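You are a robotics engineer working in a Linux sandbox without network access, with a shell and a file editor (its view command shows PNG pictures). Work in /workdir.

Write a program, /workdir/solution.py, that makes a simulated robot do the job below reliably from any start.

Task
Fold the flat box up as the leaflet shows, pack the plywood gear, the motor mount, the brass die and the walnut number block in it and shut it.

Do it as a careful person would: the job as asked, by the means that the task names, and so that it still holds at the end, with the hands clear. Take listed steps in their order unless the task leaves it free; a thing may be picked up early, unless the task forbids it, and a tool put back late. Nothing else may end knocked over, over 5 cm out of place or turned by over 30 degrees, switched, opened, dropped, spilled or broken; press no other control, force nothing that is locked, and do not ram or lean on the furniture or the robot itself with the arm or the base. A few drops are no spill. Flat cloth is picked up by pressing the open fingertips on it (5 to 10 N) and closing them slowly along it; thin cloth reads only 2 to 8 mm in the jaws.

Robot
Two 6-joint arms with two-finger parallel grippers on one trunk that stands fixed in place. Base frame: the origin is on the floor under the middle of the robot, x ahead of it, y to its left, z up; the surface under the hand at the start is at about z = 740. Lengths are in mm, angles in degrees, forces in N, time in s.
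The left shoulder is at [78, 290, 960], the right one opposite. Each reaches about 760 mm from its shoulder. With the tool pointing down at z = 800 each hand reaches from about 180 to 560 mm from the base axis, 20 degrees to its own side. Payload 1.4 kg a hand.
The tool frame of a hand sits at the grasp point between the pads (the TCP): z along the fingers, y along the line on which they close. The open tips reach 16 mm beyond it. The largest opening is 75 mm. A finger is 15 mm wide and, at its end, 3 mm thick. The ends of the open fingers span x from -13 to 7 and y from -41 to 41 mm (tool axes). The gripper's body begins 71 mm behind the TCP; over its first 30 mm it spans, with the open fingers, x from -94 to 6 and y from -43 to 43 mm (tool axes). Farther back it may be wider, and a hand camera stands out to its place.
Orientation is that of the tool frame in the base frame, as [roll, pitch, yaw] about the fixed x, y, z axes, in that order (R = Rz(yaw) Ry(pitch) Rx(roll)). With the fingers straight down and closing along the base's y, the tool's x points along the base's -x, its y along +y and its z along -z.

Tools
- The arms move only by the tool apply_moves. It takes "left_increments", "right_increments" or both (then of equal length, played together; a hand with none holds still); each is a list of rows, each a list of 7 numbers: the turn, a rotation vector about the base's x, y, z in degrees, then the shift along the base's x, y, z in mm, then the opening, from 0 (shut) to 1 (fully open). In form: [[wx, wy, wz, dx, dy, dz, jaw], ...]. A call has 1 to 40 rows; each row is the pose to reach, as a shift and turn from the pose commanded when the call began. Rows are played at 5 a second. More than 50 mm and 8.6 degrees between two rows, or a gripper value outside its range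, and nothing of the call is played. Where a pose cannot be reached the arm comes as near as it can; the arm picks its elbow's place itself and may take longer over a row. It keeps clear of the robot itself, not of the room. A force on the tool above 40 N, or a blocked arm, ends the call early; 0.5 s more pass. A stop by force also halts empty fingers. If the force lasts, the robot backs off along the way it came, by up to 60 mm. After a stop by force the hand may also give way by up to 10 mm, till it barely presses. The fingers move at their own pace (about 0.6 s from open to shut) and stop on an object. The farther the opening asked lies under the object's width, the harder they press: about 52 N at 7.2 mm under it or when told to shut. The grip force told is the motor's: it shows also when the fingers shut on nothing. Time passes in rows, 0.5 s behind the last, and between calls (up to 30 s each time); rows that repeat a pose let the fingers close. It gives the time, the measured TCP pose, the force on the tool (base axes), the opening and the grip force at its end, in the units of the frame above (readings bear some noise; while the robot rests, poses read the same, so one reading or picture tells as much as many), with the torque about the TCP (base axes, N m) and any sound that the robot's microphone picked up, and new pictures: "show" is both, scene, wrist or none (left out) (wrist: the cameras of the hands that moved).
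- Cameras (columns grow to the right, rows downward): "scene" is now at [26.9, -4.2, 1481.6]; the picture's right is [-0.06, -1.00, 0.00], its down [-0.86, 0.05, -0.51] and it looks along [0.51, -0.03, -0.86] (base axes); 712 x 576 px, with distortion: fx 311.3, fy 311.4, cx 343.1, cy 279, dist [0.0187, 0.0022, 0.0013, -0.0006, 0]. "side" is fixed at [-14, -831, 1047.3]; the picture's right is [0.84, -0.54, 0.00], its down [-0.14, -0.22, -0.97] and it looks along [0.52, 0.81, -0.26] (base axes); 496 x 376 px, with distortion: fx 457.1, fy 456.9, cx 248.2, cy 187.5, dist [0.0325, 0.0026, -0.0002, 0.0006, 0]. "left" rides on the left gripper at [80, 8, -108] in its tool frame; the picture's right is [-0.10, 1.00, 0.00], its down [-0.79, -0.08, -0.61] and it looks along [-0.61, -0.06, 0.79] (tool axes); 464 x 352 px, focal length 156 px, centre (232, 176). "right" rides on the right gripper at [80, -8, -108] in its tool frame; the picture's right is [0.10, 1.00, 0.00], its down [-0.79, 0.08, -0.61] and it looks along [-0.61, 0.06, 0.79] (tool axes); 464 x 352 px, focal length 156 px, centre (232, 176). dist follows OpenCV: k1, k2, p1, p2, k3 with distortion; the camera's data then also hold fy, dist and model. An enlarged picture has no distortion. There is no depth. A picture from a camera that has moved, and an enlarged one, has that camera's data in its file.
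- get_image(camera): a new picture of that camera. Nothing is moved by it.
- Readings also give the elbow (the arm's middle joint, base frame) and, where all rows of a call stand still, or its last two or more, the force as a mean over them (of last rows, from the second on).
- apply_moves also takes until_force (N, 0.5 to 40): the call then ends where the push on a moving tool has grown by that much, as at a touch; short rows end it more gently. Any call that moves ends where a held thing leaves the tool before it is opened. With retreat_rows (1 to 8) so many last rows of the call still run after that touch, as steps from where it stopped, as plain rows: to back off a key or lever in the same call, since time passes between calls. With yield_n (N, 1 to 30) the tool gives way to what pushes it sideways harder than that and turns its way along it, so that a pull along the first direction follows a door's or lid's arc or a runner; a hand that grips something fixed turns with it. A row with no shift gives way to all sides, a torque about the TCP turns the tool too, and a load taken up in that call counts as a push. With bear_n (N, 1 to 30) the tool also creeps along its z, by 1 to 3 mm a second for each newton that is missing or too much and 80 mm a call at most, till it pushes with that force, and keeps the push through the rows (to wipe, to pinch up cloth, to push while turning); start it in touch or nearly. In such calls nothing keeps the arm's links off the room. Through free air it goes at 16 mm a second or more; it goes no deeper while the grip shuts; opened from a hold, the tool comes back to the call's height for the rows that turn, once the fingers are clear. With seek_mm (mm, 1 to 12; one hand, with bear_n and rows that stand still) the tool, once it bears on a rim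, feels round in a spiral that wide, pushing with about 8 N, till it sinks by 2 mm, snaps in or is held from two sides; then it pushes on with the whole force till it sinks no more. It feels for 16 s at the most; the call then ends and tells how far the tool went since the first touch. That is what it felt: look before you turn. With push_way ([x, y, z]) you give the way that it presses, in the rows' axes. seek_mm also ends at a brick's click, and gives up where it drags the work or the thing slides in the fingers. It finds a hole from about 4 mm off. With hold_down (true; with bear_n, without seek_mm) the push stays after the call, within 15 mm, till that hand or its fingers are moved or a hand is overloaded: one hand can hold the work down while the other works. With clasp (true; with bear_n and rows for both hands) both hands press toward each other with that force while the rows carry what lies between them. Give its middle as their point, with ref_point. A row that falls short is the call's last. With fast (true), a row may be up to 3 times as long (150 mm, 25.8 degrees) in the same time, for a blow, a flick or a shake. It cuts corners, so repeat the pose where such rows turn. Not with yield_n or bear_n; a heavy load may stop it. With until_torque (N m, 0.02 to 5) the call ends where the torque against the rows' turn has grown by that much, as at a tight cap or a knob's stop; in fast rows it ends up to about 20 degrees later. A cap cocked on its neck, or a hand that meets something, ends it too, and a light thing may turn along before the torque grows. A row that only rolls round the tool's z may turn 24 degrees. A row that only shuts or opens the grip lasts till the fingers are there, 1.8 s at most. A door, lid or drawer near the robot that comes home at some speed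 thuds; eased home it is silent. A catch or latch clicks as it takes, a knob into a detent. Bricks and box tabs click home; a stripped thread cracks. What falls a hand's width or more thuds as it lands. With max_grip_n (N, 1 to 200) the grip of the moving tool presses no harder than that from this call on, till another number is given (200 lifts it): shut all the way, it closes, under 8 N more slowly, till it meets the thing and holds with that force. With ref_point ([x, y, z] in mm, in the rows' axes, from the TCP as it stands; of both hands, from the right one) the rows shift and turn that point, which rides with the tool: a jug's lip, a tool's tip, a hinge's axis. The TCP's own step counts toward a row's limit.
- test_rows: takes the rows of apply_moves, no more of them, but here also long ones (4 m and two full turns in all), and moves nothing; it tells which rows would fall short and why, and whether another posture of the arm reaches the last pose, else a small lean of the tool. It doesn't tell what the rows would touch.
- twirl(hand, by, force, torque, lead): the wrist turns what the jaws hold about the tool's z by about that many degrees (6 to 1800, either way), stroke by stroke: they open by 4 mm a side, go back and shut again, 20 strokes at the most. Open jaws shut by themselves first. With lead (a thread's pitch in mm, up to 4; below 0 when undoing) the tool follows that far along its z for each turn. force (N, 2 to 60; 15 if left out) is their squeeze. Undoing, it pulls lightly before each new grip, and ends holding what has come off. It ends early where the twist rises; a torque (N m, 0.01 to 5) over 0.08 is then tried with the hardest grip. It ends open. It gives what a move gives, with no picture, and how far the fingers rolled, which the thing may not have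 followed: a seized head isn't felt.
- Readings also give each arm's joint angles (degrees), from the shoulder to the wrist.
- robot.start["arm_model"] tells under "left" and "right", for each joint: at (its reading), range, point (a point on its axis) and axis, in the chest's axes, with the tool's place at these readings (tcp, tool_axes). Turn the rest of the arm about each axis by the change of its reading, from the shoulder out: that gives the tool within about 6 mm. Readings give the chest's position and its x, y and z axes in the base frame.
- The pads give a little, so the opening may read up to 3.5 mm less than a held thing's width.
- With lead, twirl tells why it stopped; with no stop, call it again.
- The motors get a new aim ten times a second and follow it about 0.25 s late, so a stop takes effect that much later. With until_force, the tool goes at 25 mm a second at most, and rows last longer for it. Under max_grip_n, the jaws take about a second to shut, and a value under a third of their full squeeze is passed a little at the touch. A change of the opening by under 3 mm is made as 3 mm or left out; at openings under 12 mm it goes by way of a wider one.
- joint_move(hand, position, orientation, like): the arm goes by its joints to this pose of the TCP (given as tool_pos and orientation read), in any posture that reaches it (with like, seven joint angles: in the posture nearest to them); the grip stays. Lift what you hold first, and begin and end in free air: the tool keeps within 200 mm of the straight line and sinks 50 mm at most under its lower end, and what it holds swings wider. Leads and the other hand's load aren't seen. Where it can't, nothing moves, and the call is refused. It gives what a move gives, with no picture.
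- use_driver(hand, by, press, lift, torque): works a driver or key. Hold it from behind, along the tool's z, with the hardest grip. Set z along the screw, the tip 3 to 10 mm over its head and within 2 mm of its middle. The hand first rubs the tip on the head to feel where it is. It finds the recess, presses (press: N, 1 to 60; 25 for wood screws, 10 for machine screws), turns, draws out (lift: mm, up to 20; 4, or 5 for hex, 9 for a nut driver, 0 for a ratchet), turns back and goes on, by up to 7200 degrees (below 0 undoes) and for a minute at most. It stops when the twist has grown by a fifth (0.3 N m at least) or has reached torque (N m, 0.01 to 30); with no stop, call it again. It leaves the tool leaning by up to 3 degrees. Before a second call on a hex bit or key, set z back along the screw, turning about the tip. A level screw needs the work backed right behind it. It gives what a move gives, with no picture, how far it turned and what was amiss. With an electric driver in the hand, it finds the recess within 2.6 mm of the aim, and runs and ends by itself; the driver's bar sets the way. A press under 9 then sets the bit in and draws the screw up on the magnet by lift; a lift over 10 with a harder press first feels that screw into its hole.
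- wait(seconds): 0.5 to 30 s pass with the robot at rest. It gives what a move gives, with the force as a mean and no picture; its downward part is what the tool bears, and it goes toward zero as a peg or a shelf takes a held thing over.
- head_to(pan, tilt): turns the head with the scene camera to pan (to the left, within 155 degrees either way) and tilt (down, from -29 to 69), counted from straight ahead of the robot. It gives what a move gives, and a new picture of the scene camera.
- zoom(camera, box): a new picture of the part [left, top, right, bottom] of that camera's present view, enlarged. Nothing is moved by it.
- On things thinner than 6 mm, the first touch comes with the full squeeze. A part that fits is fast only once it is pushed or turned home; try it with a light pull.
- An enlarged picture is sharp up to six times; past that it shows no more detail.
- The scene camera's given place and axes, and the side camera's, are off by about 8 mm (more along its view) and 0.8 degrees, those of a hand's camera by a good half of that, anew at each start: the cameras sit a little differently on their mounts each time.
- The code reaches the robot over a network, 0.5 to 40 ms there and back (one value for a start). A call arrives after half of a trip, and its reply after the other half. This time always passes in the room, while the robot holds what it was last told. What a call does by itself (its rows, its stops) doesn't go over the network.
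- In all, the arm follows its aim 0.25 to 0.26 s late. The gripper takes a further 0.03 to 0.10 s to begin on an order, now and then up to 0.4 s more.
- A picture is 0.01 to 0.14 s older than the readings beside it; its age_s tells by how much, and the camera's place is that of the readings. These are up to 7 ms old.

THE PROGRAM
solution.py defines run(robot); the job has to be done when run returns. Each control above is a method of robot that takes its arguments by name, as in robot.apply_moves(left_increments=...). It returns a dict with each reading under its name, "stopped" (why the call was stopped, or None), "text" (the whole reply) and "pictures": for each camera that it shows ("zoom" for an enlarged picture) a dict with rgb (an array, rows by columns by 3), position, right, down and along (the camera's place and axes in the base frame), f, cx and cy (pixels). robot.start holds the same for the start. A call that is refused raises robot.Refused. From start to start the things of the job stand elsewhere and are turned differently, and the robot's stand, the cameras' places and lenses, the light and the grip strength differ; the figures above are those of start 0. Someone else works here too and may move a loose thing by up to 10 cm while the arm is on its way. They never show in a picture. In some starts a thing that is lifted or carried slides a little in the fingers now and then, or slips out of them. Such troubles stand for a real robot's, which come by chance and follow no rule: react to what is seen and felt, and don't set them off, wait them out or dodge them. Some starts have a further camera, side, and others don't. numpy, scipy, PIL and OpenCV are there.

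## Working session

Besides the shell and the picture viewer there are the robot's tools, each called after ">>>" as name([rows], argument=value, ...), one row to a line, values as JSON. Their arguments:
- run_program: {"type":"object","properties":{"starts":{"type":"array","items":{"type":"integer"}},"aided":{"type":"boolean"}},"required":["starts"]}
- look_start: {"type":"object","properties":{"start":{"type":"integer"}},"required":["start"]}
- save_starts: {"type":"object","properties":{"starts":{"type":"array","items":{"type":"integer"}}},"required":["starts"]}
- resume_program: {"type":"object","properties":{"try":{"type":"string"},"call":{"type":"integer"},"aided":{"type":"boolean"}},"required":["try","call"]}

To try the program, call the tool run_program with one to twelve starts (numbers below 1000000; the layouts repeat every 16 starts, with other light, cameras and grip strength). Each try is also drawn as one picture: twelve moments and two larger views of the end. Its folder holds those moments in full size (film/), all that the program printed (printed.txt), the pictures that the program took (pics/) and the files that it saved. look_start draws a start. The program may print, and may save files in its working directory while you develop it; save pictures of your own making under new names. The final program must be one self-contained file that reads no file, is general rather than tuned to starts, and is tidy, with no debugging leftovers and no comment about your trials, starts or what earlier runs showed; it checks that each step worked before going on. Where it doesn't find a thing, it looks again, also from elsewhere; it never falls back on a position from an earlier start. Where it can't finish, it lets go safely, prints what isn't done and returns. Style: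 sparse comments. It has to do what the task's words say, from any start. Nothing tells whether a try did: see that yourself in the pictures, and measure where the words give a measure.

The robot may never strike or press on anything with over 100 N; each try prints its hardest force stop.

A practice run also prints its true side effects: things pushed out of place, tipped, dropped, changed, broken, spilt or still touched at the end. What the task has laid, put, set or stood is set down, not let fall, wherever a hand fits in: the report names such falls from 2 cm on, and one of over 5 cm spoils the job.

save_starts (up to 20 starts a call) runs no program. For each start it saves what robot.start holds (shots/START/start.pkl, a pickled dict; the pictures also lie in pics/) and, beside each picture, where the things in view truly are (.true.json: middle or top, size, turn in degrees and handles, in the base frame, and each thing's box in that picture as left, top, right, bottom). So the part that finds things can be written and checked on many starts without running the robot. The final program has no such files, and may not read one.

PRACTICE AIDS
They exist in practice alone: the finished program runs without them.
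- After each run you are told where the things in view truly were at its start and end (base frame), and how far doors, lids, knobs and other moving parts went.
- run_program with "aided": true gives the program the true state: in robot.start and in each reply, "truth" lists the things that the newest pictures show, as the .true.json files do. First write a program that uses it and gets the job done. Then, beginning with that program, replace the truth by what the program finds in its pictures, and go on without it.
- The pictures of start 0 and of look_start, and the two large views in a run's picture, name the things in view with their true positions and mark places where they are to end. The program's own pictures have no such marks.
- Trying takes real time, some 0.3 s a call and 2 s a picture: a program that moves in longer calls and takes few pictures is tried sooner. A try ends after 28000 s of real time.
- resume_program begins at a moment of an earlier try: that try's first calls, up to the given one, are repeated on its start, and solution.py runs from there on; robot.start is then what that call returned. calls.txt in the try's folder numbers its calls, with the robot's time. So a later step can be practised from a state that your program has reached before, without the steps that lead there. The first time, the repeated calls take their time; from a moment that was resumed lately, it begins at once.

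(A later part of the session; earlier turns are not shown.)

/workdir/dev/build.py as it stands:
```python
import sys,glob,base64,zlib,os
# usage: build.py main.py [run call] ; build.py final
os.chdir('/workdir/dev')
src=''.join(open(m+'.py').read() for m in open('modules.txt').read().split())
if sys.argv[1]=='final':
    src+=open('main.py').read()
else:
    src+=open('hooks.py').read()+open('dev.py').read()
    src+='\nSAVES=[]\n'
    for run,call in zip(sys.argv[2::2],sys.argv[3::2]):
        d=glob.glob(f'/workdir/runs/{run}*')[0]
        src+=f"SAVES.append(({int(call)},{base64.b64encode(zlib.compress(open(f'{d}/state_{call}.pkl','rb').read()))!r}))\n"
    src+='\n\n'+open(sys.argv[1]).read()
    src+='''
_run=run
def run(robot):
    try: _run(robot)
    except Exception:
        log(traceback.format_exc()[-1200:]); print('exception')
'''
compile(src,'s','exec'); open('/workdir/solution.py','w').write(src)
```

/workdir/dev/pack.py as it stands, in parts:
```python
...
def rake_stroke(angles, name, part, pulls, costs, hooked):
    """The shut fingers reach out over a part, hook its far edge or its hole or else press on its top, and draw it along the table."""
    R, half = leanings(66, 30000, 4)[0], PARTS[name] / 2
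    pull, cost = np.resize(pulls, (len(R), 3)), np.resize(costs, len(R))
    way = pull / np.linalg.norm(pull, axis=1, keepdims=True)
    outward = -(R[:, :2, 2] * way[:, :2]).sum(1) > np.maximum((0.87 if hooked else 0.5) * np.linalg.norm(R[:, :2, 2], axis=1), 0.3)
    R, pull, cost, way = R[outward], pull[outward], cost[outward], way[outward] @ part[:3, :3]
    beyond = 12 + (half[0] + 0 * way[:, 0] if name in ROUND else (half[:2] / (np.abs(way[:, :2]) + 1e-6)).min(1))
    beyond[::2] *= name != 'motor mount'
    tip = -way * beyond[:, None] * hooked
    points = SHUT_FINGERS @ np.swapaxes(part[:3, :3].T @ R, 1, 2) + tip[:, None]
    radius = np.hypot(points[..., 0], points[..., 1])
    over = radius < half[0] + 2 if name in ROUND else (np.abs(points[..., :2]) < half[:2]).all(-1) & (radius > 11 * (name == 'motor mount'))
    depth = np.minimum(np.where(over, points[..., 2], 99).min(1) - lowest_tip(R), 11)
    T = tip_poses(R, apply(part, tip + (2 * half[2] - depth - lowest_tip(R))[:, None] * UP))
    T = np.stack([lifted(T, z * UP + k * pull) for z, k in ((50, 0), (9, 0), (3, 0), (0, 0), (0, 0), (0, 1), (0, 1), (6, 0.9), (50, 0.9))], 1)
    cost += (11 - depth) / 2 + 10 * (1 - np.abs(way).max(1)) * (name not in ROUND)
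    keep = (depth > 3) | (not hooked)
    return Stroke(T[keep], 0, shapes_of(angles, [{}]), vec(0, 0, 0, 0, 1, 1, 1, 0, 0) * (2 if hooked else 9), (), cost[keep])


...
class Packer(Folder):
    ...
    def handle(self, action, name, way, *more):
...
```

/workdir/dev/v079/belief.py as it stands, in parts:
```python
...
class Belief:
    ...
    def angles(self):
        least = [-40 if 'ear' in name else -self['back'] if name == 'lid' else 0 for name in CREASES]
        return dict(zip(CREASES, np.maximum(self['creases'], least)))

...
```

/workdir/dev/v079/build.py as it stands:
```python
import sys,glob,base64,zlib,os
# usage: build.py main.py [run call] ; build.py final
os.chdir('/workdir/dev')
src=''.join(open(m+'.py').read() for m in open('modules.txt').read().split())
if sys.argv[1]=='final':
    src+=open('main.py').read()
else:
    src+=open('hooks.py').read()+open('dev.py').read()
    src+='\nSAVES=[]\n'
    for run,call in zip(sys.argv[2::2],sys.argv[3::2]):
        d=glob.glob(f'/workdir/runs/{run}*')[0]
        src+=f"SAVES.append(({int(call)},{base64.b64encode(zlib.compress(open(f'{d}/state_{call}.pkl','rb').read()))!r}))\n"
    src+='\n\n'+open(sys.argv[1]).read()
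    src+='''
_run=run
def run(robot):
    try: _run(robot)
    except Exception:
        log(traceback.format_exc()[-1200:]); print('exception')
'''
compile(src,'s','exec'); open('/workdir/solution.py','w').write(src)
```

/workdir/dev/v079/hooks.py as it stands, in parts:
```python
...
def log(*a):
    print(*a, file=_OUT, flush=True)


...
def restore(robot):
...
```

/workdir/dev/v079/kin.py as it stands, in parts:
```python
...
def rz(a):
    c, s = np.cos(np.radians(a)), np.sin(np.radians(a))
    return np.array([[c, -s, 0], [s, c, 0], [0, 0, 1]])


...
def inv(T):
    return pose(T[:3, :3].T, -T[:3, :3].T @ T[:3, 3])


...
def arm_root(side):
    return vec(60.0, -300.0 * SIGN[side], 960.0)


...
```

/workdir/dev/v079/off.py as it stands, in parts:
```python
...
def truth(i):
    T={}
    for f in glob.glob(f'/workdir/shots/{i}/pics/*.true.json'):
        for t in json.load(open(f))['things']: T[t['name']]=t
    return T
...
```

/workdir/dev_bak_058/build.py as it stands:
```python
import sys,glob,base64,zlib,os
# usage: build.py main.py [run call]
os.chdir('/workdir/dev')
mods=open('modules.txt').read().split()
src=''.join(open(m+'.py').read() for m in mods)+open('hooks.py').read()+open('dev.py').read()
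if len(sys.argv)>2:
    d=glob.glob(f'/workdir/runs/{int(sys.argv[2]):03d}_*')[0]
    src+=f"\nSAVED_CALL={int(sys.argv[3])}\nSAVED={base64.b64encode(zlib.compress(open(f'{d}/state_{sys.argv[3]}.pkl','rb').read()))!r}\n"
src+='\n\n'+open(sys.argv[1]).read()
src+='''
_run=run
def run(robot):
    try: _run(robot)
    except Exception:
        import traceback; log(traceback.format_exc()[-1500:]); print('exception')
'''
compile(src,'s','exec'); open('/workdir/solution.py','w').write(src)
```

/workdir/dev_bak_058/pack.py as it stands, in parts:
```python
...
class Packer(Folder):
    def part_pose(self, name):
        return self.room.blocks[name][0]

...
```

```bash
cd /workdir/dev; cat fold.py
```

```text
LATCHED = {'top': (78, 2), 'inner': (101, 2), **dict.fromkeys(('front',) + SIDES + FRONT_EARS, (89.5, 2))}
HALF_LATCHED = {'front': (88, 20), 'top': (76, 25), 'inner': (98, 25)}
UNROLLED = {'front': (45, 20), 'top': (25, 25), 'inner': (45, 25), **dict.fromkeys(SIDES, (83, 4))}


def is_latched(angles):
    return angles['front'] > 75 and angles['top'] + angles['inner'] > 150


def is_shut(angles):
    return angles['back'] > 85 and angles['back'] + angles['lid'] > 176


def next_steps(angles, tries):
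    """What may be done next, in the leaflet's order. A fold that has been tried often, or that the hands
    can't get at, may stand a little less upright."""
    def short(kind, names, least, free=1):
        return [(kind, name) for name in names if angles[name] < least - 2.5 * max(tries[kind, name] - free, 0)
                - 6 * max(tries['relocate', (kind, name)] - 2, 0)]

    def raising(names, least):
        return short('prise', names, 30, 3) + [step for step in short('bend', names, least) if not short('prise', step[1:], 30, 3)]

    if not is_latched(angles):
        lip = angles['front'] * 1.9 + angles['top'] + angles['inner'] * 0.9
        folded = max(angles[name] for name in FRONT_EARS) > 30
        free = [side for side in SIDES if all(angles[name] < 30 for name in FRONT_EARS + BACK_EARS if PANELS[name][0] == side)]
        return (raising(free, 79) or [('prise', 'top')] * bool(lip < (14 if folded else 17.5) - max(tries['prise', 'top'] - 2, 0))
                or short('straighten', SIDES, 74)
                or short('sweep', BACK_EARS, 84) + short('sweep', FRONT_EARS, 78) * bool(angles['front'] < 30)
                or short('straighten', SIDES, 81) or [('roll', 'front')])
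    slope = angles['back'] + angles['lid']
    if angles['back'] < 27:
        wings = raising(WINGS, 60) + [step for step in short('overbend', WINGS, 88.5, 2) if not raising(step[1:], 60)]
        return (slope < 11 and (raising(['flap'], 60) or wings) or short('sweep', BACK_EARS, 82 + 4 * tries['sweep', 'back'], 2)
                or [('sweep', 'back')] * bool(slope >= 11) + [('lift', 'back')] * bool(slope < 20))
    return []


def outcome(step, angles):
    """The angles to expect after a step, and how far off they may be."""
    kind, name = step
    if step == ('prise', 'top'):
        return {'front': (angles['front'], 2.5), 'top': (angles['top'] + 3, 7), 'inner': (angles['inner'] + 4, 7)}
    if kind == 'prise':
        return {name: (angles[name] + 12, 10)}
    if name in SIDES + WINGS + ('flap',):
        return {name: (92, 6) if kind == 'overbend' else (83, 8)}
    if 'ear' in name:
        return {name: (87, 10), PANELS[name][0]: (angles[PANELS[name][0]], 5)}
    return {('roll', 'front'): LATCHED,
            ('lift', 'back'): {'back': (18, 7), 'lid': (1, 4.5), 'flap': (angles['flap'], 8)},
            ('sweep', 'back'): {'back': (38, 10), 'lid': (angles['lid'], 5)},
            ('shut', 'lid'): {'back': (90, 16), 'lid': (91, 22)}}[step]


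def strokes_for(step, angles, tried=0):
    """The strokes that do a step, for one hand or both; the later ones are second best."""
    kind, name = step
    if kind == 'prise':
        return ([prise_stroke(angles, name, most)] for most in (46, 40, 34))
    if kind == 'bend':
        lesser = overbend_stroke if angles[name] > 54 else bend_stroke
        return ([make(angles, name, most)] for make, most in ((bend_stroke, 52), (bend_stroke, 49), (lesser, 32), (lesser, 24)))
    if kind == 'overbend':
        return ([overbend_stroke(angles, name, most, min(159 + 6 * tried, 171))] for most in (32, 24))
    if kind == 'straighten':
        return [[carry_stroke(angles, name, 1)]]
    if kind == 'lift':
        return (lift_strokes(angles, roll) for roll in (35, 27, 20))
    if 'ear' in name:  # the back wall jams under an ear that stands out over its crease
        return (ear_strokes(angles, name, most + 6 * bool(tried)) for most in ((165, 157) if name in BACK_EARS else (155,)))
    return [{'roll': roll_strokes, 'sweep': back_strokes, 'shut': lid_strokes}[kind](angles)]


def coming_steps(angles, tries):
    """The steps that are left, each with its strokes, if all goes well."""
    steps, angles = [], dict(angles)
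    while not is_shut(angles):
        step = (next_steps(angles, tries) or [('shut', 'lid')])[0]
        steps.append((step, list(strokes_for(step, angles))))
        angles.update({name: angle for name, (angle, _) in outcome(step, angles).items()})
        if step[0] == 'prise':
            angles[step[1]] = 20 if step[1] == 'top' else 35
    return steps


class Folder(Watcher):
    def __init__(self, robot):
        super().__init__(robot)
        self.tries = Counter()

    def with_presses(self, ways, press, box):
        """Those ways of rolling whose pinch leaves room for the other hand to press on the wall."""
        presses, kept = self.room.ways(press, box, sorted({OTHER[way.side] for way in ways}), 120), []
        for way in ways:
            if others := [p for p in presses if p.side != way.side]:
                gaps = arms_gap(np.array([p.balls[-1] for p in others])[:, None], way.balls[-3:]).min(1)
                lean = np.abs(deflection(others[0].side, np.array([p.q[-1] for p in others]), -25 * UP)).max(1)
                merits = (gaps > 16) * (30 + np.minimum(gaps, 30) / 2 + np.array([p.score for p in others]) / 2 - np.maximum(lean - 9, 0))
                way.score, way.press = way.score + merits.max() - 45, others[merits.argmax()]
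                kept += [way] * bool(merits.max())
        return sorted(kept, key=lambda way: -way.score)

    def plan(self, choices, box):
        """The best ways for any of these strokes with the box at this pose, and their score; or None."""
        best = None
        for rank, strokes in enumerate(choices):
            ways = self.room.ways(strokes[0], box)
            if len(strokes) > 2:
                ways = self.with_presses(ways, strokes[2], box)
            found = ways and (self.room.pair(ways, strokes[1], box) if strokes[1:] else (ways[0].score, ways[0]))
            if found and (not best or found[0] - 4 * rank > best[0]):
                best = found[0] - 4 * rank, *found[1:]
            if best and best[0] > 8 - 4 * rank:
                break
        return best

    def arrive(self, way, alone=True):
        """Brings a hand to a way's first pose and gives the way's poses as the box is seen from there."""
        if alone:
            self.make_room(way)
        planned = self.belief.panels()
        self.go(way, alone=alone)
        lost = not self.look(way.side) and self.in_sight
        shift = rim_points(self.belief.panels(), PANELS)[0] - rim_points(planned, PANELS)[0]
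        if lost or np.linalg.norm(shift, axis=-1).max() > 16:
            raise Mishap('the box is not as it was')
        return self.belief.box() @ way.T

    def pin(self, way, holder):
        self.follow(holder.side, self.arrive(holder)[:4], 0, holder.pushes[:4])
        return self.arrive(way, False)

    def unpin(self, holder):
        T = self.arms[holder.side].aimed()
        self.follow(holder.side, [T, hover(T, FLOOR_Z + 90)], 0)

    def prise(self, way):
        """The edge is gripped only as hard as the other finger's friction allows, so the push grows once that bears it all."""
        side, T, opening, pushes = way.side, self.arrive(way), way.opening, way.pushes
        self.follow(side, T[:6], opening[:6], pushes[:6], max_grip_n=200)
        firm = pushes * np.interp(np.arange(len(T)), (7, 9), (1, 1.7))[:, None]
        self.arms[side].most_lean = 13
        self.play({side: T[6:-5]}, {side: (opening[6] - 14) / 75}, {side: firm[6:-5]}, max_grip_n=18)
        self.arms[side].most_lean = Arm.most_lean
        self.follow(side, T[-5:], opening[-5:], pushes[-5:], max_grip_n=200)

    def bend(self, way):
        T = self.arrive(way)
        self.follow(way.side, T[:-4], way.opening[:-4], way.pushes[:-4], max_grip_n=200)
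        self.robot.wait(seconds=8)
        self.follow(way.side, T[-4:], way.opening[-4:], way.pushes[-4:])

    overbend = bend

    def straighten(self, way):
        """A wall that has been pushed outward stays leaning; a pinch sets it upright again."""
        self.follow(way.side, self.arrive(way), way.opening, max_grip_n=200)

    def sweep(self, way, holder, seconds=5, mm=14):
        T = self.pin(way, holder)
        self.follow(way.side, T[:-3], way.opening[:-3], mm=mm, max_grip_n=200)
        self.robot.wait(seconds=seconds)
        self.follow(way.side, T[-3:], way.opening[-3:], mm=mm)
        self.unpin(holder)

    def lift(self, way, holder):
        self.sweep(way, holder, 2, 20)

    def roll(self, way, holder):
        side, arm, T = way.side, self.arms[way.side], self.pin(way, holder)
        self.follow(side, T[:3], 0, max_grip_n=200)
        self.clicks *= self.belief['front'] > 75
        try:
            for i in range(3, len(T) - 2):
                if way.opening[i] and not way.opening[i - 1]:
                    self.disturb({name: (angle, 9) for name, angle in rolled(88, self.belief['top'] + self.belief['inner']).items()}, 6)
                    self.fit(self.picture(side), (16, 8, 4, 3))
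                    T = self.belief.box() @ way.T
                pressing = i >= len(T) - 7
                if self.force(side, T[i], way.opening[i], 18, 6, 3, not pressing) > (16 if pressing else 25):
                    raise Mishap('the front wall does not roll over')
            arm.load[:] = 0
            for opening in (14, 9.8):  # the jaws leave out small changes, and a tight pinch keeps the tabs from their slots
                self.follow(side, [T[-3]] * 3, opening)
            if self.clicks < 2:
                self.unpin(holder)
                self.disturb({name: (angle, 3) for name, angle in rolled(90, 178).items()}, 6)
                self.press_home(way.press)
        finally:
            arm.load[:] = 0
            self.follow(side, [lifted(arm.tool(), 3 * UP)] * 5, 75 * (arm.jaw > 0))
        self.follow(side, T[-1])
        self.unpin(holder)

    def press_home(self, way):
        arm = self.arms[way.side]
        self.go(way, alone=False)
        self.look(way.side)
        T = self.belief.box() @ way.T
        self.follow(way.side, T[[1, 1]], 0)
        arm.most_lean = 15
        for push in (10, 17, 21, 24, 26, 27):
            if self.clicks < 2 and arm.tool()[2, 3] > T[1, 2, 3] - 22:
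                self.follow(way.side, T[[1, 1, 1]], 0, -push * UP)
        arm.most_lean = Arm.most_lean
        self.follow(way.side, T[[1, 1]], 0, -5 * UP)

    def shut(self, way, holder):
        side, T = way.side, self.pin(way, holder)
        H = self.belief.box() @ holder.T
        self.follow(side, T[:10], 0)
        if self.force(side, T[10], 0, 8, 2.5) > 14:
            self.arms[side].load[:] = 0
            self.follow(side, T[9::-1], 0)
            raise Mishap('the lid sticks')
        self.follow(holder.side, H[10:14], 0, mm=8)
        self.force(holder.side, H[13], 0, 8, 2.5)
        for i in (14, 15, 16):
            self.play({side: [blend(T[i - 1], T[i], 0.5), T[i]], holder.side: [blend(H[i - 1], H[i], 0.5), H[i]]})
            self.arms[side].insist(T[i], 10)
        self.arms[holder.side].load[:] = 0
        self.follow(holder.side, H[17:19], 0)
        self.force(side, T[18], 0, 14, 3)
        self.follow(side, [T[19]] * 3, 0, -8 * UP)
        self.robot.wait(seconds=8)
        self.arms[side].load[:] = 0
        self.follow(side, T[19:], 0)

    def carry(self, way, goal):
        side, T = way.side, self.arrive(way)
        self.follow(side, T[[0, 1, 2, 2, 2]], way.opening[[0, 1, 2, 2, 2]], way.pushes[[0, 1, 1, 2, 2]], max_grip_n=200)
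        path = np.array([T[2]] + [B @ way.T[2] for B in line(self.belief.box(), goal, 12, 3) + [goal]])
        ahead = np.diff(path[:, :3, 3], axis=0)
        friction = -0.3 * way.pushes[2, 2] * ahead / np.maximum(np.linalg.norm(ahead, axis=1), 2)[:, None]
        self.play({side: path[1:]}, pushes={side: way.pushes[2] + friction})
        reached = self.arms[side].tool() @ inv(way.T[2])
        self.belief.put_box((*reached[:2, 3], np.degrees(np.arctan2(reached[1, 0], reached[0, 0]))), 6, 3)
        self.follow(side, self.belief.box() @ way.T[[7, 7, 8]], way.opening[7])

    def attempt(self, action, changes, way, *more):
        """Does something to the box and looks what has come of it."""
        try:
            action(way, *more)
        except Mishap:
            self.withdraw()
            changes = {name: ((angle + self.belief[name]) / 2, spread + abs(angle - self.belief[name]) / 3)
                       for name, (angle, spread) in changes.items()}
        if action == self.roll:
            changes = LATCHED if self.clicks > 1 else HALF_LATCHED if self.clicks else UNROLLED
        self.disturb(changes)
        self.measure(way.side)

    def take(self, steps):
        """Does one of these steps, if the hands can get at it where the box lies; awkwardly only once moving the box has been tried."""
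        self.check_things()
        for step in sorted(steps, key=lambda step: 'bend' not in step[0]):
            if self.tries[step] >= 8 + 4 * (step[0] == 'prise'):
                raise Trouble('the %s does not come right' % step[1].replace('_', ' ').strip('+-'))
            self.room.doubt = max(self.tries[step] - 2 * (step[0] == 'prise'), 0)
            found = self.plan(strokes_for(step, self.belief.angles(), self.tries[step]), self.belief.box())
            self.room.doubt = 0
            if found and (found[0] / (len(found) - 1) > -2 or self.tries['relocate', steps[0]]):
                self.tries[step] += 1
                self.attempt(getattr(self, step[0]), outcome(step, self.belief.angles()), *found[1:])
                return True
        return False
```

```bash
cd /workdir/runs; ls | tail -20; d=$(ls -d 083*); ls $d | head -20; head -c 1500 $d/printed.txt; echo; tail -5 $d/calls.txt | cut -c1-300; cat /workdir/dev/r_res.py; cat /workdir/dev/dev.py | head -160
```

```text
078_start60
078_start61
078_start63
078_start78
079_start66
079_start67
079_start68
079_start69
079_start70
079_start71
079_start72
079_start73
079_start74
079_start75
079_start76
079_start77
080_start74
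081_start74
082_start71
083_start74
calls.txt
film
film.png
log.txt
pics
printed.txt
rec.pkl
solution.py
state_106.pkl
state_115.pkl
state_121.pkl
state_130.pkl
state_133.pkl
state_138.pkl
state_141.pkl
state_99.pkl

137 282.2 s apply_moves
138 284.3 s apply_moves
139 284.4 s get_image
140 284.5 s zoom
141 285.3 s get_image
STEPS = 4
def run(robot):
    w = restore(robot)
    for _ in range(STEPS):
        steps = next_steps(w.belief.angles(), w.tries)
        if steps[0][0] != 'prise' or not w.take(steps): break


_REC = open('rec.pkl', 'wb')


def record(*a):
    pickle.dump(a, _REC); _REC.flush()


class Logged(Packer):
    limit = 1e9

    def view(self, name, picture):
        view = super().view(name, picture)
        view.call = self.robot.calls
        record('view', view.call, name, getattr(view, 'q', None), getattr(view, 'lag', None), self.robot.angles(), self.robot.box(),
               {n: t for n, t in self.robot.fresh.items() if not n.startswith('flat box ')})
        return view

    def send(self, rows, options):
        self.robot.before = {side: arm.command for side, arm in self.arms.items()}
        return super().send(rows, options)

    def fit(self, view, *a):
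        record('fit', view.call, self.belief.x.copy(), np.float32(self.belief.P), dict(self.belief.guess))
        ok = super().fit(view, *a)
        if not ok:
            log('      fit refused', view.call, view.name)
        return ok

    def locate(self, *a):
        ok = super().locate(*a)
        log('      locate', ok, self.belief['box'], self.robot.box())
        return ok

    def status(self):
        b, true, told = self.belief, self.robot.angles(), self.__dict__.setdefault('told', {})
        out = []
        for n in CREASES:
            t = true.get(n, np.nan)
            if abs(b[n] - told.get(n, 0)) > 1.5 or abs(t - b[n]) > 5.5:
                out.append('%s %.0f/%.0f%s' % (brief(n), b[n], t, '!' * int(abs(t - b[n]) > 4) + '?' * int(b.spread(n) > 3.5)))
                told[n] = b[n]
        t = self.robot.box()
        return 'box %.0f,%.0f,%.0f' % tuple(b['box']) + (' e%.0f,%.0f,%.1f' % tuple((b['box'] - t + 180) % 360 - 180) if t is not None else '') + ' | ' + ' '.join(out)

    def measure(self, side):
        save(self)
        call, n = self.robot.calls, self.glances
        super().measure(side)
        log('    m%d g%d' % (call, self.glances - n), self.status())

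    def settle_for(self, names):
        if len(names): log('      settle for', names)
        super().settle_for(names)

    def plan(self, choices, box):
        found = super().plan(choices, box)
        self.score = found and found[0]
        return found

    def stamp(self, *a):
        log('[%d t%.0f w%.0f]' % (self.robot.calls, self.robot.t, time.time() - _T0), *a)
        if time.time() - _T0 > self.limit:
            raise SystemError('time')

    def take(self, steps):
        save(self)
        self.began, before = self.robot.calls, Counter(self.tries)
        self.steps = before
        ok = super().take(steps)
        if not ok: self.stamp('no way for', steps)
        return ok

    def attempt(self, action, changes, way, *more):
        what = list(self.tries - self.steps)[:1] if action.__name__ != 'carry' else ('carry', more[0][:2, 3], np.degrees(np.arctan2(more[0][1, 0], more[0][0, 0])).round())
        self.stamp('s%d' % self.began, *what, way.side, '%.0f' % way.score, '%.0f' % self.score if self.score else '')
        super().attempt(action, changes, way, *more)

    def handle(self, action, name, way, *more):
        self.stamp(action.__name__, name, way.side, '%.0f' % way.score, *(['%.0f' % more[0].score, more[1]] if more else []))
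        super().handle(action, name, way, *more)
        save(self)
        log('    s%d' % self.robot.calls)

    def withdraw(self):
        e = sys.exc_info()[1]
        if e: log('    MISHAP', str(e)[:150], [f.name for f in traceback.extract_tb(e.__traceback__)][1:])
        super().withdraw()

    def spot(self, name, view, near, span, *least):
        record('spot', view.call, name, view.T, near, span)
        ok = super().spot(name, view, near, span, *least)
        t = self.robot.truth.get(name)
        e = 'e%.0f,%.0f,%.0f tilt %s' % (*(self.part_pose(name)[:2, 3] - t['centre'][:2]), (rotvec(self.part_pose(name)[:3, :3])[2] - t['yaw'] + 90) % 180 - 90 if name not in ROUND else 0, t.get('tilt')) if t and ok else ''
        if not self.tries: return ok
        log('      spot', view.call, view.name, name.split()[-1], self.part_pose(name)[:2, 3].round() if ok else 'no', e)
        return ok

    def best_places(self, *a):
        t = time.process_time()
        r = super().best_places(*a)
        log('    places %.0fs' % (time.process_time() - t), [(round(a), len(p)) for a, b, p, c in r[:4]])
        return r

    def relocate(self, step):
        save(self)
        self.began = self.robot.calls
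        self.stamp('relocate', step)
        super().relocate(step)

    def survey(self):
        super().survey()
        self.stamp('surveyed', self.status(), ' '.join('%s %.0f,%.0f' % (n.split()[-1], *b[0][:2, 3]) for n, b in self.room.blocks.items() if not n.startswith('wall')))

    def pack(self):
        save(self)
        self.stamp('pack')
        super().pack()


def logged(stage):
    def call():
        try: stage()
        except Exception as e:
            log('  STAGE MISHAP', type(e).__name__, str(e)[:150], [f.name for f in traceback.extract_tb(e.__traceback__)][1:])
            raise
    return call


def staged(worker, first=0, last=4):
    try:
        for stage in (worker.survey, worker.fold_up, worker.pack, worker.close)[first:last]:
            worker.persist(logged(stage))
        worker.stamp('finished')
        print('finished')
    except (Trouble, worker.robot.Refused) as trouble:
        log('TROUBLE', trouble, [f.name for f in traceback.extract_tb(trouble.__traceback__)][1:])
        print('trouble', trouble)
    worker.leave()
    worker.picture('scene')
    log('end', worker.robot.t, {brief(n): round(a) for n, a in worker.robot.angles().items()})


def watch_rows(w, names=ROLL):
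    force = w.force

    def spy(side, goal, *a, **k):
        call = w.robot.calls
        behind = force(side, goal, *a, **k)
        w.robot.get_image(camera='scene')
        t, r = w.robot.angles(), w.reply
        log('      [%s n%d b%.0f F%.0f]' % ('/'.join('%.0f' % t.get(n, -99) for n in names), w.robot.calls - call - 1, behind, np.linalg.norm(r[side + '_contact_force'])))
        return behind
    w.force = spy
```

```bash
cd /workdir/dev; cat watch.py
```

```text
SIDES, WINGS = ('side+', 'side-'), ('wing+', 'wing-')
FRONT_EARS, BACK_EARS = ('front_ear+', 'front_ear-'), ('back_ear+', 'back_ear-')
ROLL = 'front', 'top', 'inner'
GROUPS = [(name,) for name in SIDES] + [('back', 'lid'), ROLL] + [(name,) for name in FRONT_EARS + BACK_EARS + WINGS + ('flap',)]
LID_STATES = [{'back': back, 'lid': lid} for back, lid in ((40, 10), (55, 25), (75, 35), (90, 60), (90, 91))]


def rolled(front, fold):
    return {'front': front, 'top': 0.42 * fold, 'inner': 0.58 * fold}


def trial_angles(belief, group):
    """Angles to try for creases that are found together, and what speaks against each beforehand."""
    def round_about(names, least, step, most):
        middle, spread = sum(belief[name] for name in names), max(np.hypot(belief.spread(names[0]), belief.spread(names[-1])) / 1.4, 2)
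        reach = max(3.5 * spread, least)
        values = middle + step * np.arange(-(reach // step), reach // step + 1)
        values = values[(values > min(middle, 0) - 7) & (values < max(most, middle + 1))]
        return values, np.minimum(((values - middle) / spread) ** 2 / 2, 4 if spread > 4 else 7)

    if len(group) == 1:
        values, against = round_about(group, 130, 1.5, 125)
        return {group[0]: values}, against
    first, against_first = round_about(group[:1], 12, 2.5 if group == ROLL else 1.5, 97)
    second, against_second = round_about(group[1:], 12, 4 if group == ROLL else 2, 186 if group == ROLL else 97)
    first, second = (a.ravel() for a in np.meshgrid(first, second, indexing='ij'))
    against = np.add.outer(against_first, against_second).ravel()
    if group == ROLL:  # once the front wall has sprung back, so has its fold
        return rolled(first, second), against + 99 * ((first < 70) & (second > 120))
    return dict(zip(group, (first, second))), against


def view_stroke(angles, targets, seed, crease=None):
    """Poses from which a hand's camera sees points of the box's frame, and if asked, how a crease stands."""
    R, rng = leanings(55, 700, seed)[0], np.random.default_rng(seed)
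    distance = rng.uniform(190, 430, (len(R), 1))
    eyes = targets[rng.integers(len(targets), size=len(R))] - R @ ry(-14)[:, 2] * distance
    T = poses_of(R, eyes - R @ CAMERA_IN_TOOL['left'][:3, 3])
    cost = (distance[:, 0] - 190) / 50
    if crease:
        poses, names = panel_poses(np.eye(4), angles), [crease, 'inner'] if crease in ROLL else [crease]
        points, along = rim_points(poses, names)
        moved = rim_points(panel_poses(np.eye(4), {**angles, crease: angles[crease] + 1}), names)[0] - points
        rays = points - eyes[:, None]
        shown = nearest_card(poses, eyes, points + 0 * rays) > 0.97
        gain = (shown * np.abs((np.cross(rays, along) * moved).sum(-1)) / (rays * rays).sum(-1)).sum(1)
        cost = 16 * (1 - gain / (gain.max() + 1e-9))
    stroke = Stroke(T[:, None], 0, shapes_of(angles, [{}]), cost=cost)
    keep = (card_gap(stroke.T[:, 0, :3, 3], panel_poses(np.eye(4), angles)) > 50) & (stroke.T[:, 0, 2, 3] > 90)
    stroke.T, stroke.slack, stroke.cost = stroke.T[keep], stroke.slack[keep], stroke.cost[keep]
    return stroke


class Watcher(Mover):
    """Keeps track of the box, the parts and the room."""
    in_sight = True

    def __init__(self, robot):
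        super().__init__(robot)
        self.views, self.glances, self.wanted, self.last_seen = [], 0, tuple(PARTS), {}
        self.wide, *self.first_views = (self.view(name, robot.start['pictures'][name]) for name in ('scene', 'left', 'right'))

    def part_pose(self, name):
        return self.room.blocks[name][0]

    def set_part(self, name, T):
        T = pose(self.belief.box()[:3, :3], T[:3, 3]) if name in ROUND else T
        self.room.blocks[name] = T, PARTS[name] * (-0.5, -0.5, 0), PARTS[name] * (0.5, 0.5, 1)
        self.last_seen[name] = T[:3, 3]
        for other, block in list(self.room.blocks.items()):
            if other.startswith('thing') and np.linalg.norm(block[0][:3, 3] - T[:3, 3]) < 20:
                del self.room.blocks[other]

    def close_up(self, points):
        """The scene camera's picture, enlarged round these points."""
        px = self.wide.project(points)
        middle = np.clip((px.min(0) + px.max(0)) / 2, 0, self.wide.size)
        half = np.array(self.wide.size) * np.clip((np.ptp(px, axis=0) / self.wide.size).max() * 0.58, 1 / 12, 0.5)
        middle = np.clip(middle, half, self.wide.size - half)
        return self.zoomed('scene', np.r_[middle - half, middle + half])

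    def fit(self, view, reaches=(10, 6, 4, 3)):
        """Updates the belief with a picture, unless the two can't be brought to agree."""
        belief = self.belief
        before = belief.x.copy(), belief.P.copy()
        belief.observe(view, belief.sure(), reaches)
        said = rim_evidence(view, belief.panels(), belief.sure())
        if (said == -1).sum() < 12 + 0.45 * (said > 0.3).sum():
            return True
        belief.x, belief.P = before
        view.T = belief.camera(view, belief[view.name])
        return False

    def locate(self, turn=45):
        """Finds the box anywhere on the table, also if its raised lid stands otherwise than was thought."""
        belief = self.belief
        before = belief.x.copy(), belief.P.copy()
        self.wide.T = belief.camera(self.wide, belief['scene'])
        shapes = [{**belief.angles(), **lid} for lid in [{}] + LID_STATES * bool(belief['back'] > 27)]
        place, shape, match = find_box(self.wide, shapes, belief['box'][:2], belief['box'][2] + np.arange(-turn, turn, 3))
        belief.put_box(place, 15, 4)
        if shape is not shapes[0]:
            for name in ('back', 'lid'):
                belief.expect(name, shape[name], 10)
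        if match > 0.4 and self.fit(self.wide):
            self.views = []
            return True
        belief.x, belief.P = before
        return False

    def look(self, *cameras):
        """Updates the belief with new pictures, and gives whether the box was found in them."""
        found = True
        for name in cameras:
            view = self.close_up(rim_points(self.belief.panels(), PANELS)[0][0]) if name == 'scene' else self.picture(name)
            self.belief.loosen(0.5, 0.1)
            if not self.fit(view, (14, 8, 4, 3)):
                self.wide = self.picture('scene')
                self.locate()
                view.T = self.belief.camera(view, self.belief[name])
                found &= self.fit(view)
            self.views = self.views[-4:] + [view]
        for group in GROUPS:
            self.gauge(group)
        return found

    def gauge(self, group):
        """Tries angles for these creases on the pictures taken since the box was last touched."""
        belief = self.belief
        vague = [name for name in belief.vague() if name not in group]
        if hangs_from(group[0], vague) or group[0] in FRONT_EARS and belief['front'] > 30 and not set(group) & set(belief.vague()):
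            return
        names = [name for name in PANELS if hangs_from(name, group) and not hangs_from(name, vague)]
        trials, against = trial_angles(belief, group)
        poses = panel_poses(belief.box(), {**belief.angles(), **trials})
        score = sum(rim_evidence(view, poses, names).sum(1) for view in self.views) - against
        best, points = score.argmax(), rim_points(poses, names)[0]
        others = np.linalg.norm(points - points[best], axis=-1).max(1) > 7
        clear = score[best] - score[others].max() > 5
        bar = 0.8 * score[best] if np.linalg.norm(points[best] - points[against.argmin()], axis=-1).max() < 30 else 0
        if set(group) & set(belief.vague()) or clear and others[against.argmin()] and score[against < 1.2].max() < bar:
            for name in group:
                if clear:
                    belief.expect(name, trials[name][best], 2.5)
                belief.guess[name] = trials[name][best]
            if clear:
                for view in self.views:
                    belief.observe(view, names, (3, 3))

    def disturb(self, changes={}, shift=3):
        """The box has been touched; changes gives the expected angle and spread of the creases worked on."""
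        belief, self.views = self.belief, []
        belief.loosen(shift, shift / 3)
        for name in CREASES:
            if name in changes:
                belief.expect(name, *changes[name])
            elif abs(belief[name]) > 4 or PANELS[name][0] in changes:
                belief.expect(name, belief[name], max(belief.spread(name), 2))

    def glance(self, targets, crease=None, sides=tuple(SIGN), used=()):
        """Brings a hand's camera to where it sees these points, by a short move or, to calibrate, in a posture unlike those used."""
        self.glances += 1
        ways = self.room.ways(view_stroke(self.belief.angles(), np.reshape(targets, (-1, 3)), self.glances, crease), self.belief.box(), sides, 60)

        def merit(way):
            move = np.abs((way.q[0] - self.arms[way.side].q) * (1.2, 1.2, 1, 0.8, 0.8, 0.7)).max()
            novelty = min([np.linalg.norm((way.q[0] - q) * (2, 1, 1, 1, 1.3, 0.6)) for q in used], default=0)
            return way.score - move / 14 + min(novelty, 100) / 4 - 4 * (arms_gap(self.balls(OTHER[way.side]), way.balls).min() < 30)

        for way in sorted(ways, key=merit, reverse=True)[:8]:
            if arms_gap(self.balls(OTHER[way.side]), way.balls).min() >= 30 or self.park(OTHER[way.side], way.balls):
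                if self.try_go(way.side, way.q[0], 0):
                    return way.side

    def measure(self, side):
        """Looks until it is known how every crease stands, or takes the best guess."""
        belief = self.belief
        self.in_sight = self.look(side, 'scene')
        if not self.in_sight:
            for side in SIGN:
                self.park(side, parks=PARKS[::-1])
            self.in_sight = self.look('scene')
        for turn in range(9):
            vague = [group for group in GROUPS if set(group) & set(belief.vague())]
            if not vague:
                return
            crease = 'inner' if vague[0] == ROLL else vague[0][-1]
            angles = {**belief.angles(), **{name: belief.guess.get(name, belief[name]) for name in vague[0]}}
            side = self.glance(rim_points(panel_poses(np.eye(4), angles), [crease])[0][0].mean(0), crease)
            if side:
                self.look(side)
            if turn % 3 == 2 and set(vague[0]) & set(belief.vague()):
                self.settle_for(vague[0])
        self.settle_for(belief.vague())

    def settle_for(self, names):
        for name in names:
            self.belief.expect(name, self.belief.guess.get(name, self.belief[name]), 3.9)

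    def calibrate(self, side, count):
        """Pictures of the box from many postures tell how the arm and its camera truly stand."""
        spots = np.array([(u, v, 0) for u in (-200, -100, 0, 80, 150) for v in (-70, 0, 70)])
        spots, used = spots[apply(self.belief.box(), spots)[:, 0] > 230], []
        for _ in range(count):
            if self.glance(spots, sides=[side], used=used):
                used.append(self.arms[side].q)
                first = self.belief.P[self.belief.parts[side], self.belief.parts[side]].diagonal()[3] > 3
                self.fit(self.picture(side), (24, 14, 8, 4, 3) if first else (16, 8, 4, 3))

    def map_room(self, views):
        for view in views:
            view.T = self.belief.camera(view, self.belief['scene'])
        self.room.table, self.room.blocks = find_table(views)
        leaflet, shown = find_leaflet(views, self.room.table)
        if shown > 0.1:
            self.room.blocks['leaflet'] = leaflet
        for view in views[::-1]:
            self.map_things(view)

    def map_things(self, view):
        """Notes the loose things that have gone from their places and those that have come into view."""
        blocks = self.room.blocks
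        for name, block in list(blocks.items()):
            if block[2][2] < 40 and name != 'leaflet' and is_gone(view, block):
                del blocks[name]
        for name in self.wanted:
            if name not in blocks:
                self.spot(name, view, (450, 0), 750, 0.75)
        known = [apply(T, outline(name)) for name, T in self.belief.panels().items()]
        for block in find_things(view, self.room.table, known + [top_of(blocks[name]) for name in ['leaflet', *PARTS] if name in blocks]):
            near = [name for name in blocks if name.startswith('thing') and block_gap(apply(inv(blocks[name][0]), block[0][:3, 3]), *blocks[name][1:]) < 10]
            if not near or block[2][:2].prod() > blocks[near[0]][2][:2].prod():
                blocks[near[0] if near else 'thing %d' % (self.glances + len(blocks) * 1000)] = block

    def check_things(self):
        self.wide = self.picture('scene')
        self.map_things(self.wide)

    def spot(self, name, view, near, span, least=0.7):
        """Looks for a part in a picture, on the table or on the card."""
        T, match = find_part(view, name, near, span)
        if match < least or self.room.inset(T[:3, 3]) < 0:
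            return False
        if card_gap(T[:3, 3], self.belief.panels()) < 3:
            T = find_part(view, name, T[:3, 3], 8, TABLE_Z + CARD)[0]
        self.set_part(name, T)
        return True

    def survey(self):
        """Finds everything and calibrates the arms, with looks past each arm in turn."""
        self.belief.put_box((350, 0, 0), 30, 5)
        if not self.locate(180):
            raise Trouble('the flat box is not to be seen')
        views = [self.wide]
        self.map_room(views)
        while self.first_views:
            self.fit(self.first_views.pop(), (24, 14, 8, 4, 3))
        for side in ('left', 'right'):
            self.park(side, parks=PARKS[::-1])
        for side in (None, 'right', 'left'):
            if side:
                self.park(OTHER[side], parks=PARKS[::-1])
                self.calibrate(side, 9)
            self.wide = self.picture('scene')
            self.fit(self.wide)
            self.look('scene')
            views.append(self.wide)
            self.map_room(views)
```

```bash
cd /workdir/dev; sed -i 's/vec(0, 0, 0, 0, 1, 1, 1, 0, 0) \* (2 if hooked else 9)/vec(0, 0, 0, 0, 1, 1, 1, 0, 0) * (2 if hooked else 4)/' pack.py
cat > e9.py <<'E'
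def run(robot):
    w = restore(robot)
    for name in ('walnut number block', 'brass die', 'plywood gear'):
        box, T = w.belief.box(), w.part_pose(name)
        toward = -(T[:3, 3] - arm_root('right' if T[1, 3] < 0 else 'left')) * (1, 1, 0)
        pulls = np.array([rz(a) @ toward / np.linalg.norm(toward) * 40 for a in (-20, 0, 20)])
        stroke = rake_stroke(w.belief.angles(), name, inv(box) @ T, pulls @ box[:3, :3], np.zeros(3), False)
        ways = w.room.ways(stroke, box, tried=90, touched=(name,))
        log(name, len(ways), w.robot.truth[name]['centre'], T[:3, 3])
        if ways:
            log((box @ ways[0].T)[3, :3, 2], ways[0].side)
            w.handle(w.rake, name, ways[0]); log(w.robot.truth[name]['centre'])
E
python3 build.py e9.py 079_start74 93 && echo ok; cat /workdir/runs/083_start74/log.txt | cut -c1-220 | tail -30
```

```text
ok
    MISHAP the motor mount is not where it was ['transfer', 'close_in']
    m99 g0 box 306,-177,48 e-17,2,-0.1 | 
      spot 102 scene mount no 
      spot 106 scene mount [649. -64.] e-18,-1,0 tilt 0
    s106
True [667.0, -63.0, 748.0]
[106 t211 w45] transfer brass die right 9 10 False
      spot 108 right die [ 564. -117.] e-16,-1,0 tilt 0
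    MISHAP test ['transfer', 'bad']
    m115 g0 box 307,-177,48 e-16,2,-0.1 | 
      spot 118 scene die no 
      spot 121 scene die [ 562. -117.] e-16,0,0 tilt 0
    s121
True [578.0, -117.0, 748.0]
[121 t240 w93] transfer plywood gear left 7 11 False
      spot 123 left gear [537.   9.] e-17,-2,0 tilt 0
    MISHAP test ['transfer', 'bad']
    m130 g0 box 306,-177,48 e-17,2,-0.1 | 
      spot 133 scene gear [492.  14.] e-16,-1,0 tilt 0
    s133
True [508.0, 15.0, 749.0]
[-0. -0. -0. -0. -2. -2. -2. -0. -0.]
103 [675.0, 75.0, 749.0]
[133 t262 w139] rake walnut number block left 9
      spot 135 left block [651.  74.] e-24,-1,1 tilt 0
      >> 136 stopped in row 19 (left hand): the force on the tool passed its limit at 40 N 
    MISHAP stopped in row 19 (left hand): the force on the tool passed its limit at 40 N (the readings are from after the stop); the commanded pose is now the me ['rake', 'follow', 'play', 'send', 'send']
    m138 g0 box 306,-177,48 e-17,2,-0.1 | 
    s141
[678.0, 74.0, 749.0]
```

>>> resume_program(try="079_start74", call=93, aided=true)

```text
start 74: the program ran to its end; ended at 243 s after 18 calls; force stops 0; side effects: none; picture: runs/084_start74/film.png
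truly, at the start (base frame, mm): flat box middle [323.0, -173.0, 741.0], turned 138.0 degrees; plywood gear middle [554.0, 11.0, 749.0], turned 29.0 degrees; flat box inside top [322.0, -174.0, 743.0], turned 138.0 degrees; motor mount middle [667.0, -63.0, 748.0], turned 62.0 degrees; brass die middle [580.0, -116.0, 748.0], turned 37.0 degrees; walnut number block middle [675.0, 75.0, 749.0], turned 173.0 degrees; flat box back wall middle [251.0, -253.0, 741.0], turned to -0.0 degrees (shut 90.0, open 0.0); flat box right side middle [239.0, -98.0, 741.0], turned to 0.0 degrees (shut 90.0, open 0.0); flat box right back ear middle [168.0, -178.0, 741.0], turned to 0.0 degrees (shut 90.0, open 0.0); flat box left side middle [406.0, -248.0, 741.0], turned to 0.0 degrees (shut 90.0, open 0.0); flat box front wall middle [395.0, -93.0, 741.0], turned to -0.0 degrees (shut 90.0, open 0.0); flat box left back ear middle [335.0, -327.0, 741.0], turned to 0.0 degrees (shut 90.0, open 0.0); flat box lid middle [183.0, -329.0, 741.0], turned to 0.0 degrees (shut 90.0, open 0.0); flat box right front ear middle [311.0, -18.0, 741.0], turned to -0.0 degrees (shut 90.0, open 0.0); flat box wall top middle [414.0, -71.0, 741.0], turned to -0.0 degrees (shut 90.0, open 0.0); flat box right lid wing middle [105.0, -263.0, 741.0], turned to 0.0 degrees (shut 90.0, open 0.0)
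truly, at the end (base frame, mm): flat box middle [323.0, -179.0, 741.0], turned 138.0 degrees; plywood gear middle [524.0, 20.0, 749.0], turned 29.0 degrees; flat box inside top [322.0, -180.0, 743.0], turned 138.0 degrees; motor mount middle [667.0, -63.0, 748.0], turned 62.0 degrees; brass die middle [579.0, -116.0, 748.0], turned 37.0 degrees; walnut number block middle [675.0, 75.0, 749.0], turned 173.0 degrees; flat box inner wall middle [433.0, -57.0, 742.0], turned to -0.0 degrees (shut 90.0, open 0.0); carriage middle [523.0, 163.0, 754.0], turned -124.0 degrees; flat box wall top middle [414.0, -78.0, 742.0], turned to -0.0 degrees (shut 90.0, open 0.0); flat box front wall middle [394.0, -99.0, 742.0], turned to 0.3 degrees (shut 90.0, open 0.0); flat box right front ear middle [315.0, -28.0, 758.0], turned to 0.0 degrees (shut 90.0, open 0.0); flat box left front ear middle [478.0, -174.0, 742.0], turned to 0.1 degrees (shut 90.0, open 0.0); box leaflet middle [476.0, -488.0, 873.0], turned -139.0 degrees; flat box left back ear middle [335.0, -333.0, 742.0], turned to 0.2 degrees (shut 90.0, open 0.0); flat box left side middle [406.0, -254.0, 742.0], turned to 0.1 degrees (shut 90.0, open 0.0); flat box left lid wing middle [256.0, -405.0, 742.0], turned to 0.0 degrees (shut 90.0, open 0.0)
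truly, parts that move: flat box back wall turns from 90 (shut) to 0 (open) degrees: -0 at the start, -0 to -0 on the way, 0 at the end; flat box right side turns from 90 (shut) to 0 (open) degrees: 0 at the start, 0 to 39.8 on the way, 39.8 at the end; flat box right back ear turns from 90 (shut) to 0 (open) degrees: 0 at the start, 0 to 0 on the way, 0 at the end; flat box left side turns from 90 (shut) to 0 (open) degrees: 0 at the start, 0 to 0.1 on the way, 0.1 at the end; flat box front wall turns from 90 (shut) to 0 (open) degrees: -0 at the start, -0 to 0.3 on the way, 0.3 at the end; flat box left back ear turns from 90 (shut) to 0 (open) degrees: 0 at the start, 0 to 0.2 on the way, 0.2 at the end; flat box lid turns from 90 (shut) to 0 (open) degrees: 0 at the start, 0 to 0 on the way, 0 at the end; flat box right front ear turns from 90 (shut) to 0 (open) degrees: -0 at the start, -0 to -0 on the way, 0 at the end
```

```bash
cat /workdir/runs/084_start74/log.txt | cut -c1-220 | tail -30; sed -n 90,115p /workdir/runs/084_start74/calls.txt
```

```text
walnut number block 79 [675.0, 75.0, 749.0] [657.  72. 740.]
[ 0.7 -0.1 -0.7] left
[94 t190 w9] rake walnut number block left 10
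      spot 97 left block [660.  73.] e-15,-2,1 tilt 0
      spot 99 left block [660.  76.] e-15,1,1 tilt 0
    s100
[675.0, 75.0, 749.0]
brass die 174 [580.0, -116.0, 748.0] [ 563. -116.  740.]
[ 0.8 -0.4 -0.5] left
[100 t207 w48] rake brass die left 10
      spot 103 left die [ 558. -116.] e-22,0,0 tilt 0
      spot 105 left die [ 569. -116.] e-10,-0,0 tilt 0
    s106
[579.0, -116.0, 748.0]
plywood gear 164 [554.0, 11.0, 749.0] [537.  10. 740.]
[ 0.4 -0.5 -0.8] left
[106 t227 w76] rake plywood gear left 10
      spot 108 left gear [537.  12.] e-17,1,0 tilt 0
      spot 110 left gear [509.  19.] e-15,-1,0 tilt 0
    s111
[524.0, 20.0, 749.0]
90 187.1 s apply_moves
91 189.4 s apply_moves
92 189.4 s get_image
93 189.6 s zoom
94 189.6 s get_image
95 197.4 s joint_move
96 201.2 s apply_moves
97 201.2 s get_image
98 207.0 s apply_moves
99 207.0 s get_image
100 207.1 s get_image
101 218.7 s apply_moves
102 220.7 s apply_moves
103 220.7 s get_image
104 226.6 s apply_moves
105 226.6 s get_image
106 226.7 s get_image
107 237.2 s apply_moves
108 237.2 s get_image
109 242.7 s apply_moves
110 242.7 s get_image
111 242.9 s get_image
```

```bash
cd /workdir/dev; sed -i 's/(2 if hooked else 4)/(2 if hooked else 6.5)/' pack.py; python3 build.py e9.py 079_start74 93 && echo ok
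```

```text
ok
```

>>> resume_program(try="079_start74", call=93, aided=true)

```text
start 74: the program ran to its end; ended at 242 s after 18 calls; force stops 0; side effects: none; picture: runs/085_start74/film.png
truly, at the start (base frame, mm): flat box middle [323.0, -173.0, 741.0], turned 138.0 degrees; plywood gear middle [554.0, 11.0, 749.0], turned 29.0 degrees; flat box inside top [322.0, -174.0, 743.0], turned 138.0 degrees; motor mount middle [667.0, -63.0, 748.0], turned 62.0 degrees; brass die middle [580.0, -116.0, 748.0], turned 37.0 degrees; walnut number block middle [675.0, 75.0, 749.0], turned 173.0 degrees; flat box back wall middle [251.0, -253.0, 741.0], turned to -0.0 degrees (shut 90.0, open 0.0); flat box right side middle [239.0, -98.0, 741.0], turned to 0.0 degrees (shut 90.0, open 0.0); flat box right back ear middle [168.0, -178.0, 741.0], turned to 0.0 degrees (shut 90.0, open 0.0); flat box left side middle [406.0, -248.0, 741.0], turned to 0.0 degrees (shut 90.0, open 0.0); flat box front wall middle [395.0, -93.0, 741.0], turned to -0.0 degrees (shut 90.0, open 0.0); flat box left back ear middle [335.0, -327.0, 741.0], turned to 0.0 degrees (shut 90.0, open 0.0); flat box lid middle [183.0, -329.0, 741.0], turned to 0.0 degrees (shut 90.0, open 0.0); flat box right front ear middle [311.0, -18.0, 741.0], turned to -0.0 degrees (shut 90.0, open 0.0); flat box wall top middle [414.0, -71.0, 741.0], turned to -0.0 degrees (shut 90.0, open 0.0); flat box right lid wing middle [105.0, -263.0, 741.0], turned to 0.0 degrees (shut 90.0, open 0.0)
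truly, at the end (base frame, mm): flat box middle [323.0, -179.0, 741.0], turned 138.0 degrees; plywood gear middle [524.0, 21.0, 749.0], turned 29.0 degrees; flat box inside top [322.0, -180.0, 743.0], turned 138.0 degrees; motor mount middle [667.0, -63.0, 748.0], turned 62.0 degrees; brass die middle [577.0, -114.0, 748.0], turned 36.0 degrees; walnut number block middle [675.0, 75.0, 749.0], turned 173.0 degrees; flat box inner wall middle [433.0, -57.0, 742.0], turned to -0.0 degrees (shut 90.0, open 0.0); carriage middle [523.0, 163.0, 754.0], turned -124.0 degrees; flat box wall top middle [414.0, -78.0, 742.0], turned to -0.0 degrees (shut 90.0, open 0.0); flat box front wall middle [394.0, -99.0, 742.0], turned to 0.3 degrees (shut 90.0, open 0.0); flat box right front ear middle [315.0, -28.0, 758.0], turned to 0.0 degrees (shut 90.0, open 0.0); flat box left front ear middle [478.0, -174.0, 742.0], turned to 0.1 degrees (shut 90.0, open 0.0); box leaflet middle [476.0, -488.0, 873.0], turned -139.0 degrees; flat box left back ear middle [335.0, -333.0, 742.0], turned to 0.2 degrees (shut 90.0, open 0.0); flat box left side middle [406.0, -254.0, 742.0], turned to 0.1 degrees (shut 90.0, open 0.0); flat box left lid wing middle [256.0, -405.0, 742.0], turned to 0.0 degrees (shut 90.0, open 0.0)
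truly, parts that move: flat box back wall turns from 90 (shut) to 0 (open) degrees: -0 at the start, -0 to -0 on the way, 0 at the end; flat box right side turns from 90 (shut) to 0 (open) degrees: 0 at the start, 0 to 39.8 on the way, 39.8 at the end; flat box right back ear turns from 90 (shut) to 0 (open) degrees: 0 at the start, 0 to 0 on the way, 0 at the end; flat box left side turns from 90 (shut) to 0 (open) degrees: 0 at the start, 0 to 0.1 on the way, 0.1 at the end; flat box front wall turns from 90 (shut) to 0 (open) degrees: -0 at the start, -0 to 0.3 on the way, 0.3 at the end; flat box left back ear turns from 90 (shut) to 0 (open) degrees: 0 at the start, 0 to 0.2 on the way, 0.2 at the end; flat box lid turns from 90 (shut) to 0 (open) degrees: 0 at the start, 0 to 0 on the way, 0 at the end; flat box right front ear turns from 90 (shut) to 0 (open) degrees: -0 at the start, -0 to -0 on the way, 0 at the end
```

```bash
cat /workdir/runs/085_start74/log.txt | cut -c1-220 | tail -30
```

```text
walnut number block 79 [675.0, 75.0, 749.0] [657.  72. 740.]
[ 0.7 -0.1 -0.7] left
[94 t190 w8] rake walnut number block left 10
      spot 97 left block [662.  73.] e-13,-2,1 tilt 0
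      spot 99 left block [659.  75.] e-16,-0,1 tilt 0
    s100
[675.0, 75.0, 749.0]
brass die 174 [580.0, -116.0, 748.0] [ 563. -116.  740.]
[ 0.8 -0.4 -0.5] left
[100 t207 w34] rake brass die left 10
      spot 103 left die [ 560. -116.] e-20,0,0 tilt 0
      spot 105 left die [ 566. -113.] e-11,1,0 tilt 0
    s106
[577.0, -114.0, 748.0]
plywood gear 164 [554.0, 11.0, 749.0] [537.  10. 740.]
[ 0.4 -0.5 -0.8] left
[106 t225 w64] rake plywood gear left 10
      spot 108 left gear [536.  12.] e-18,1,0 tilt 0
      spot 110 left gear [509.  21.] e-15,-0,0 tilt 0
    s111
[524.0, 21.0, 749.0]
```

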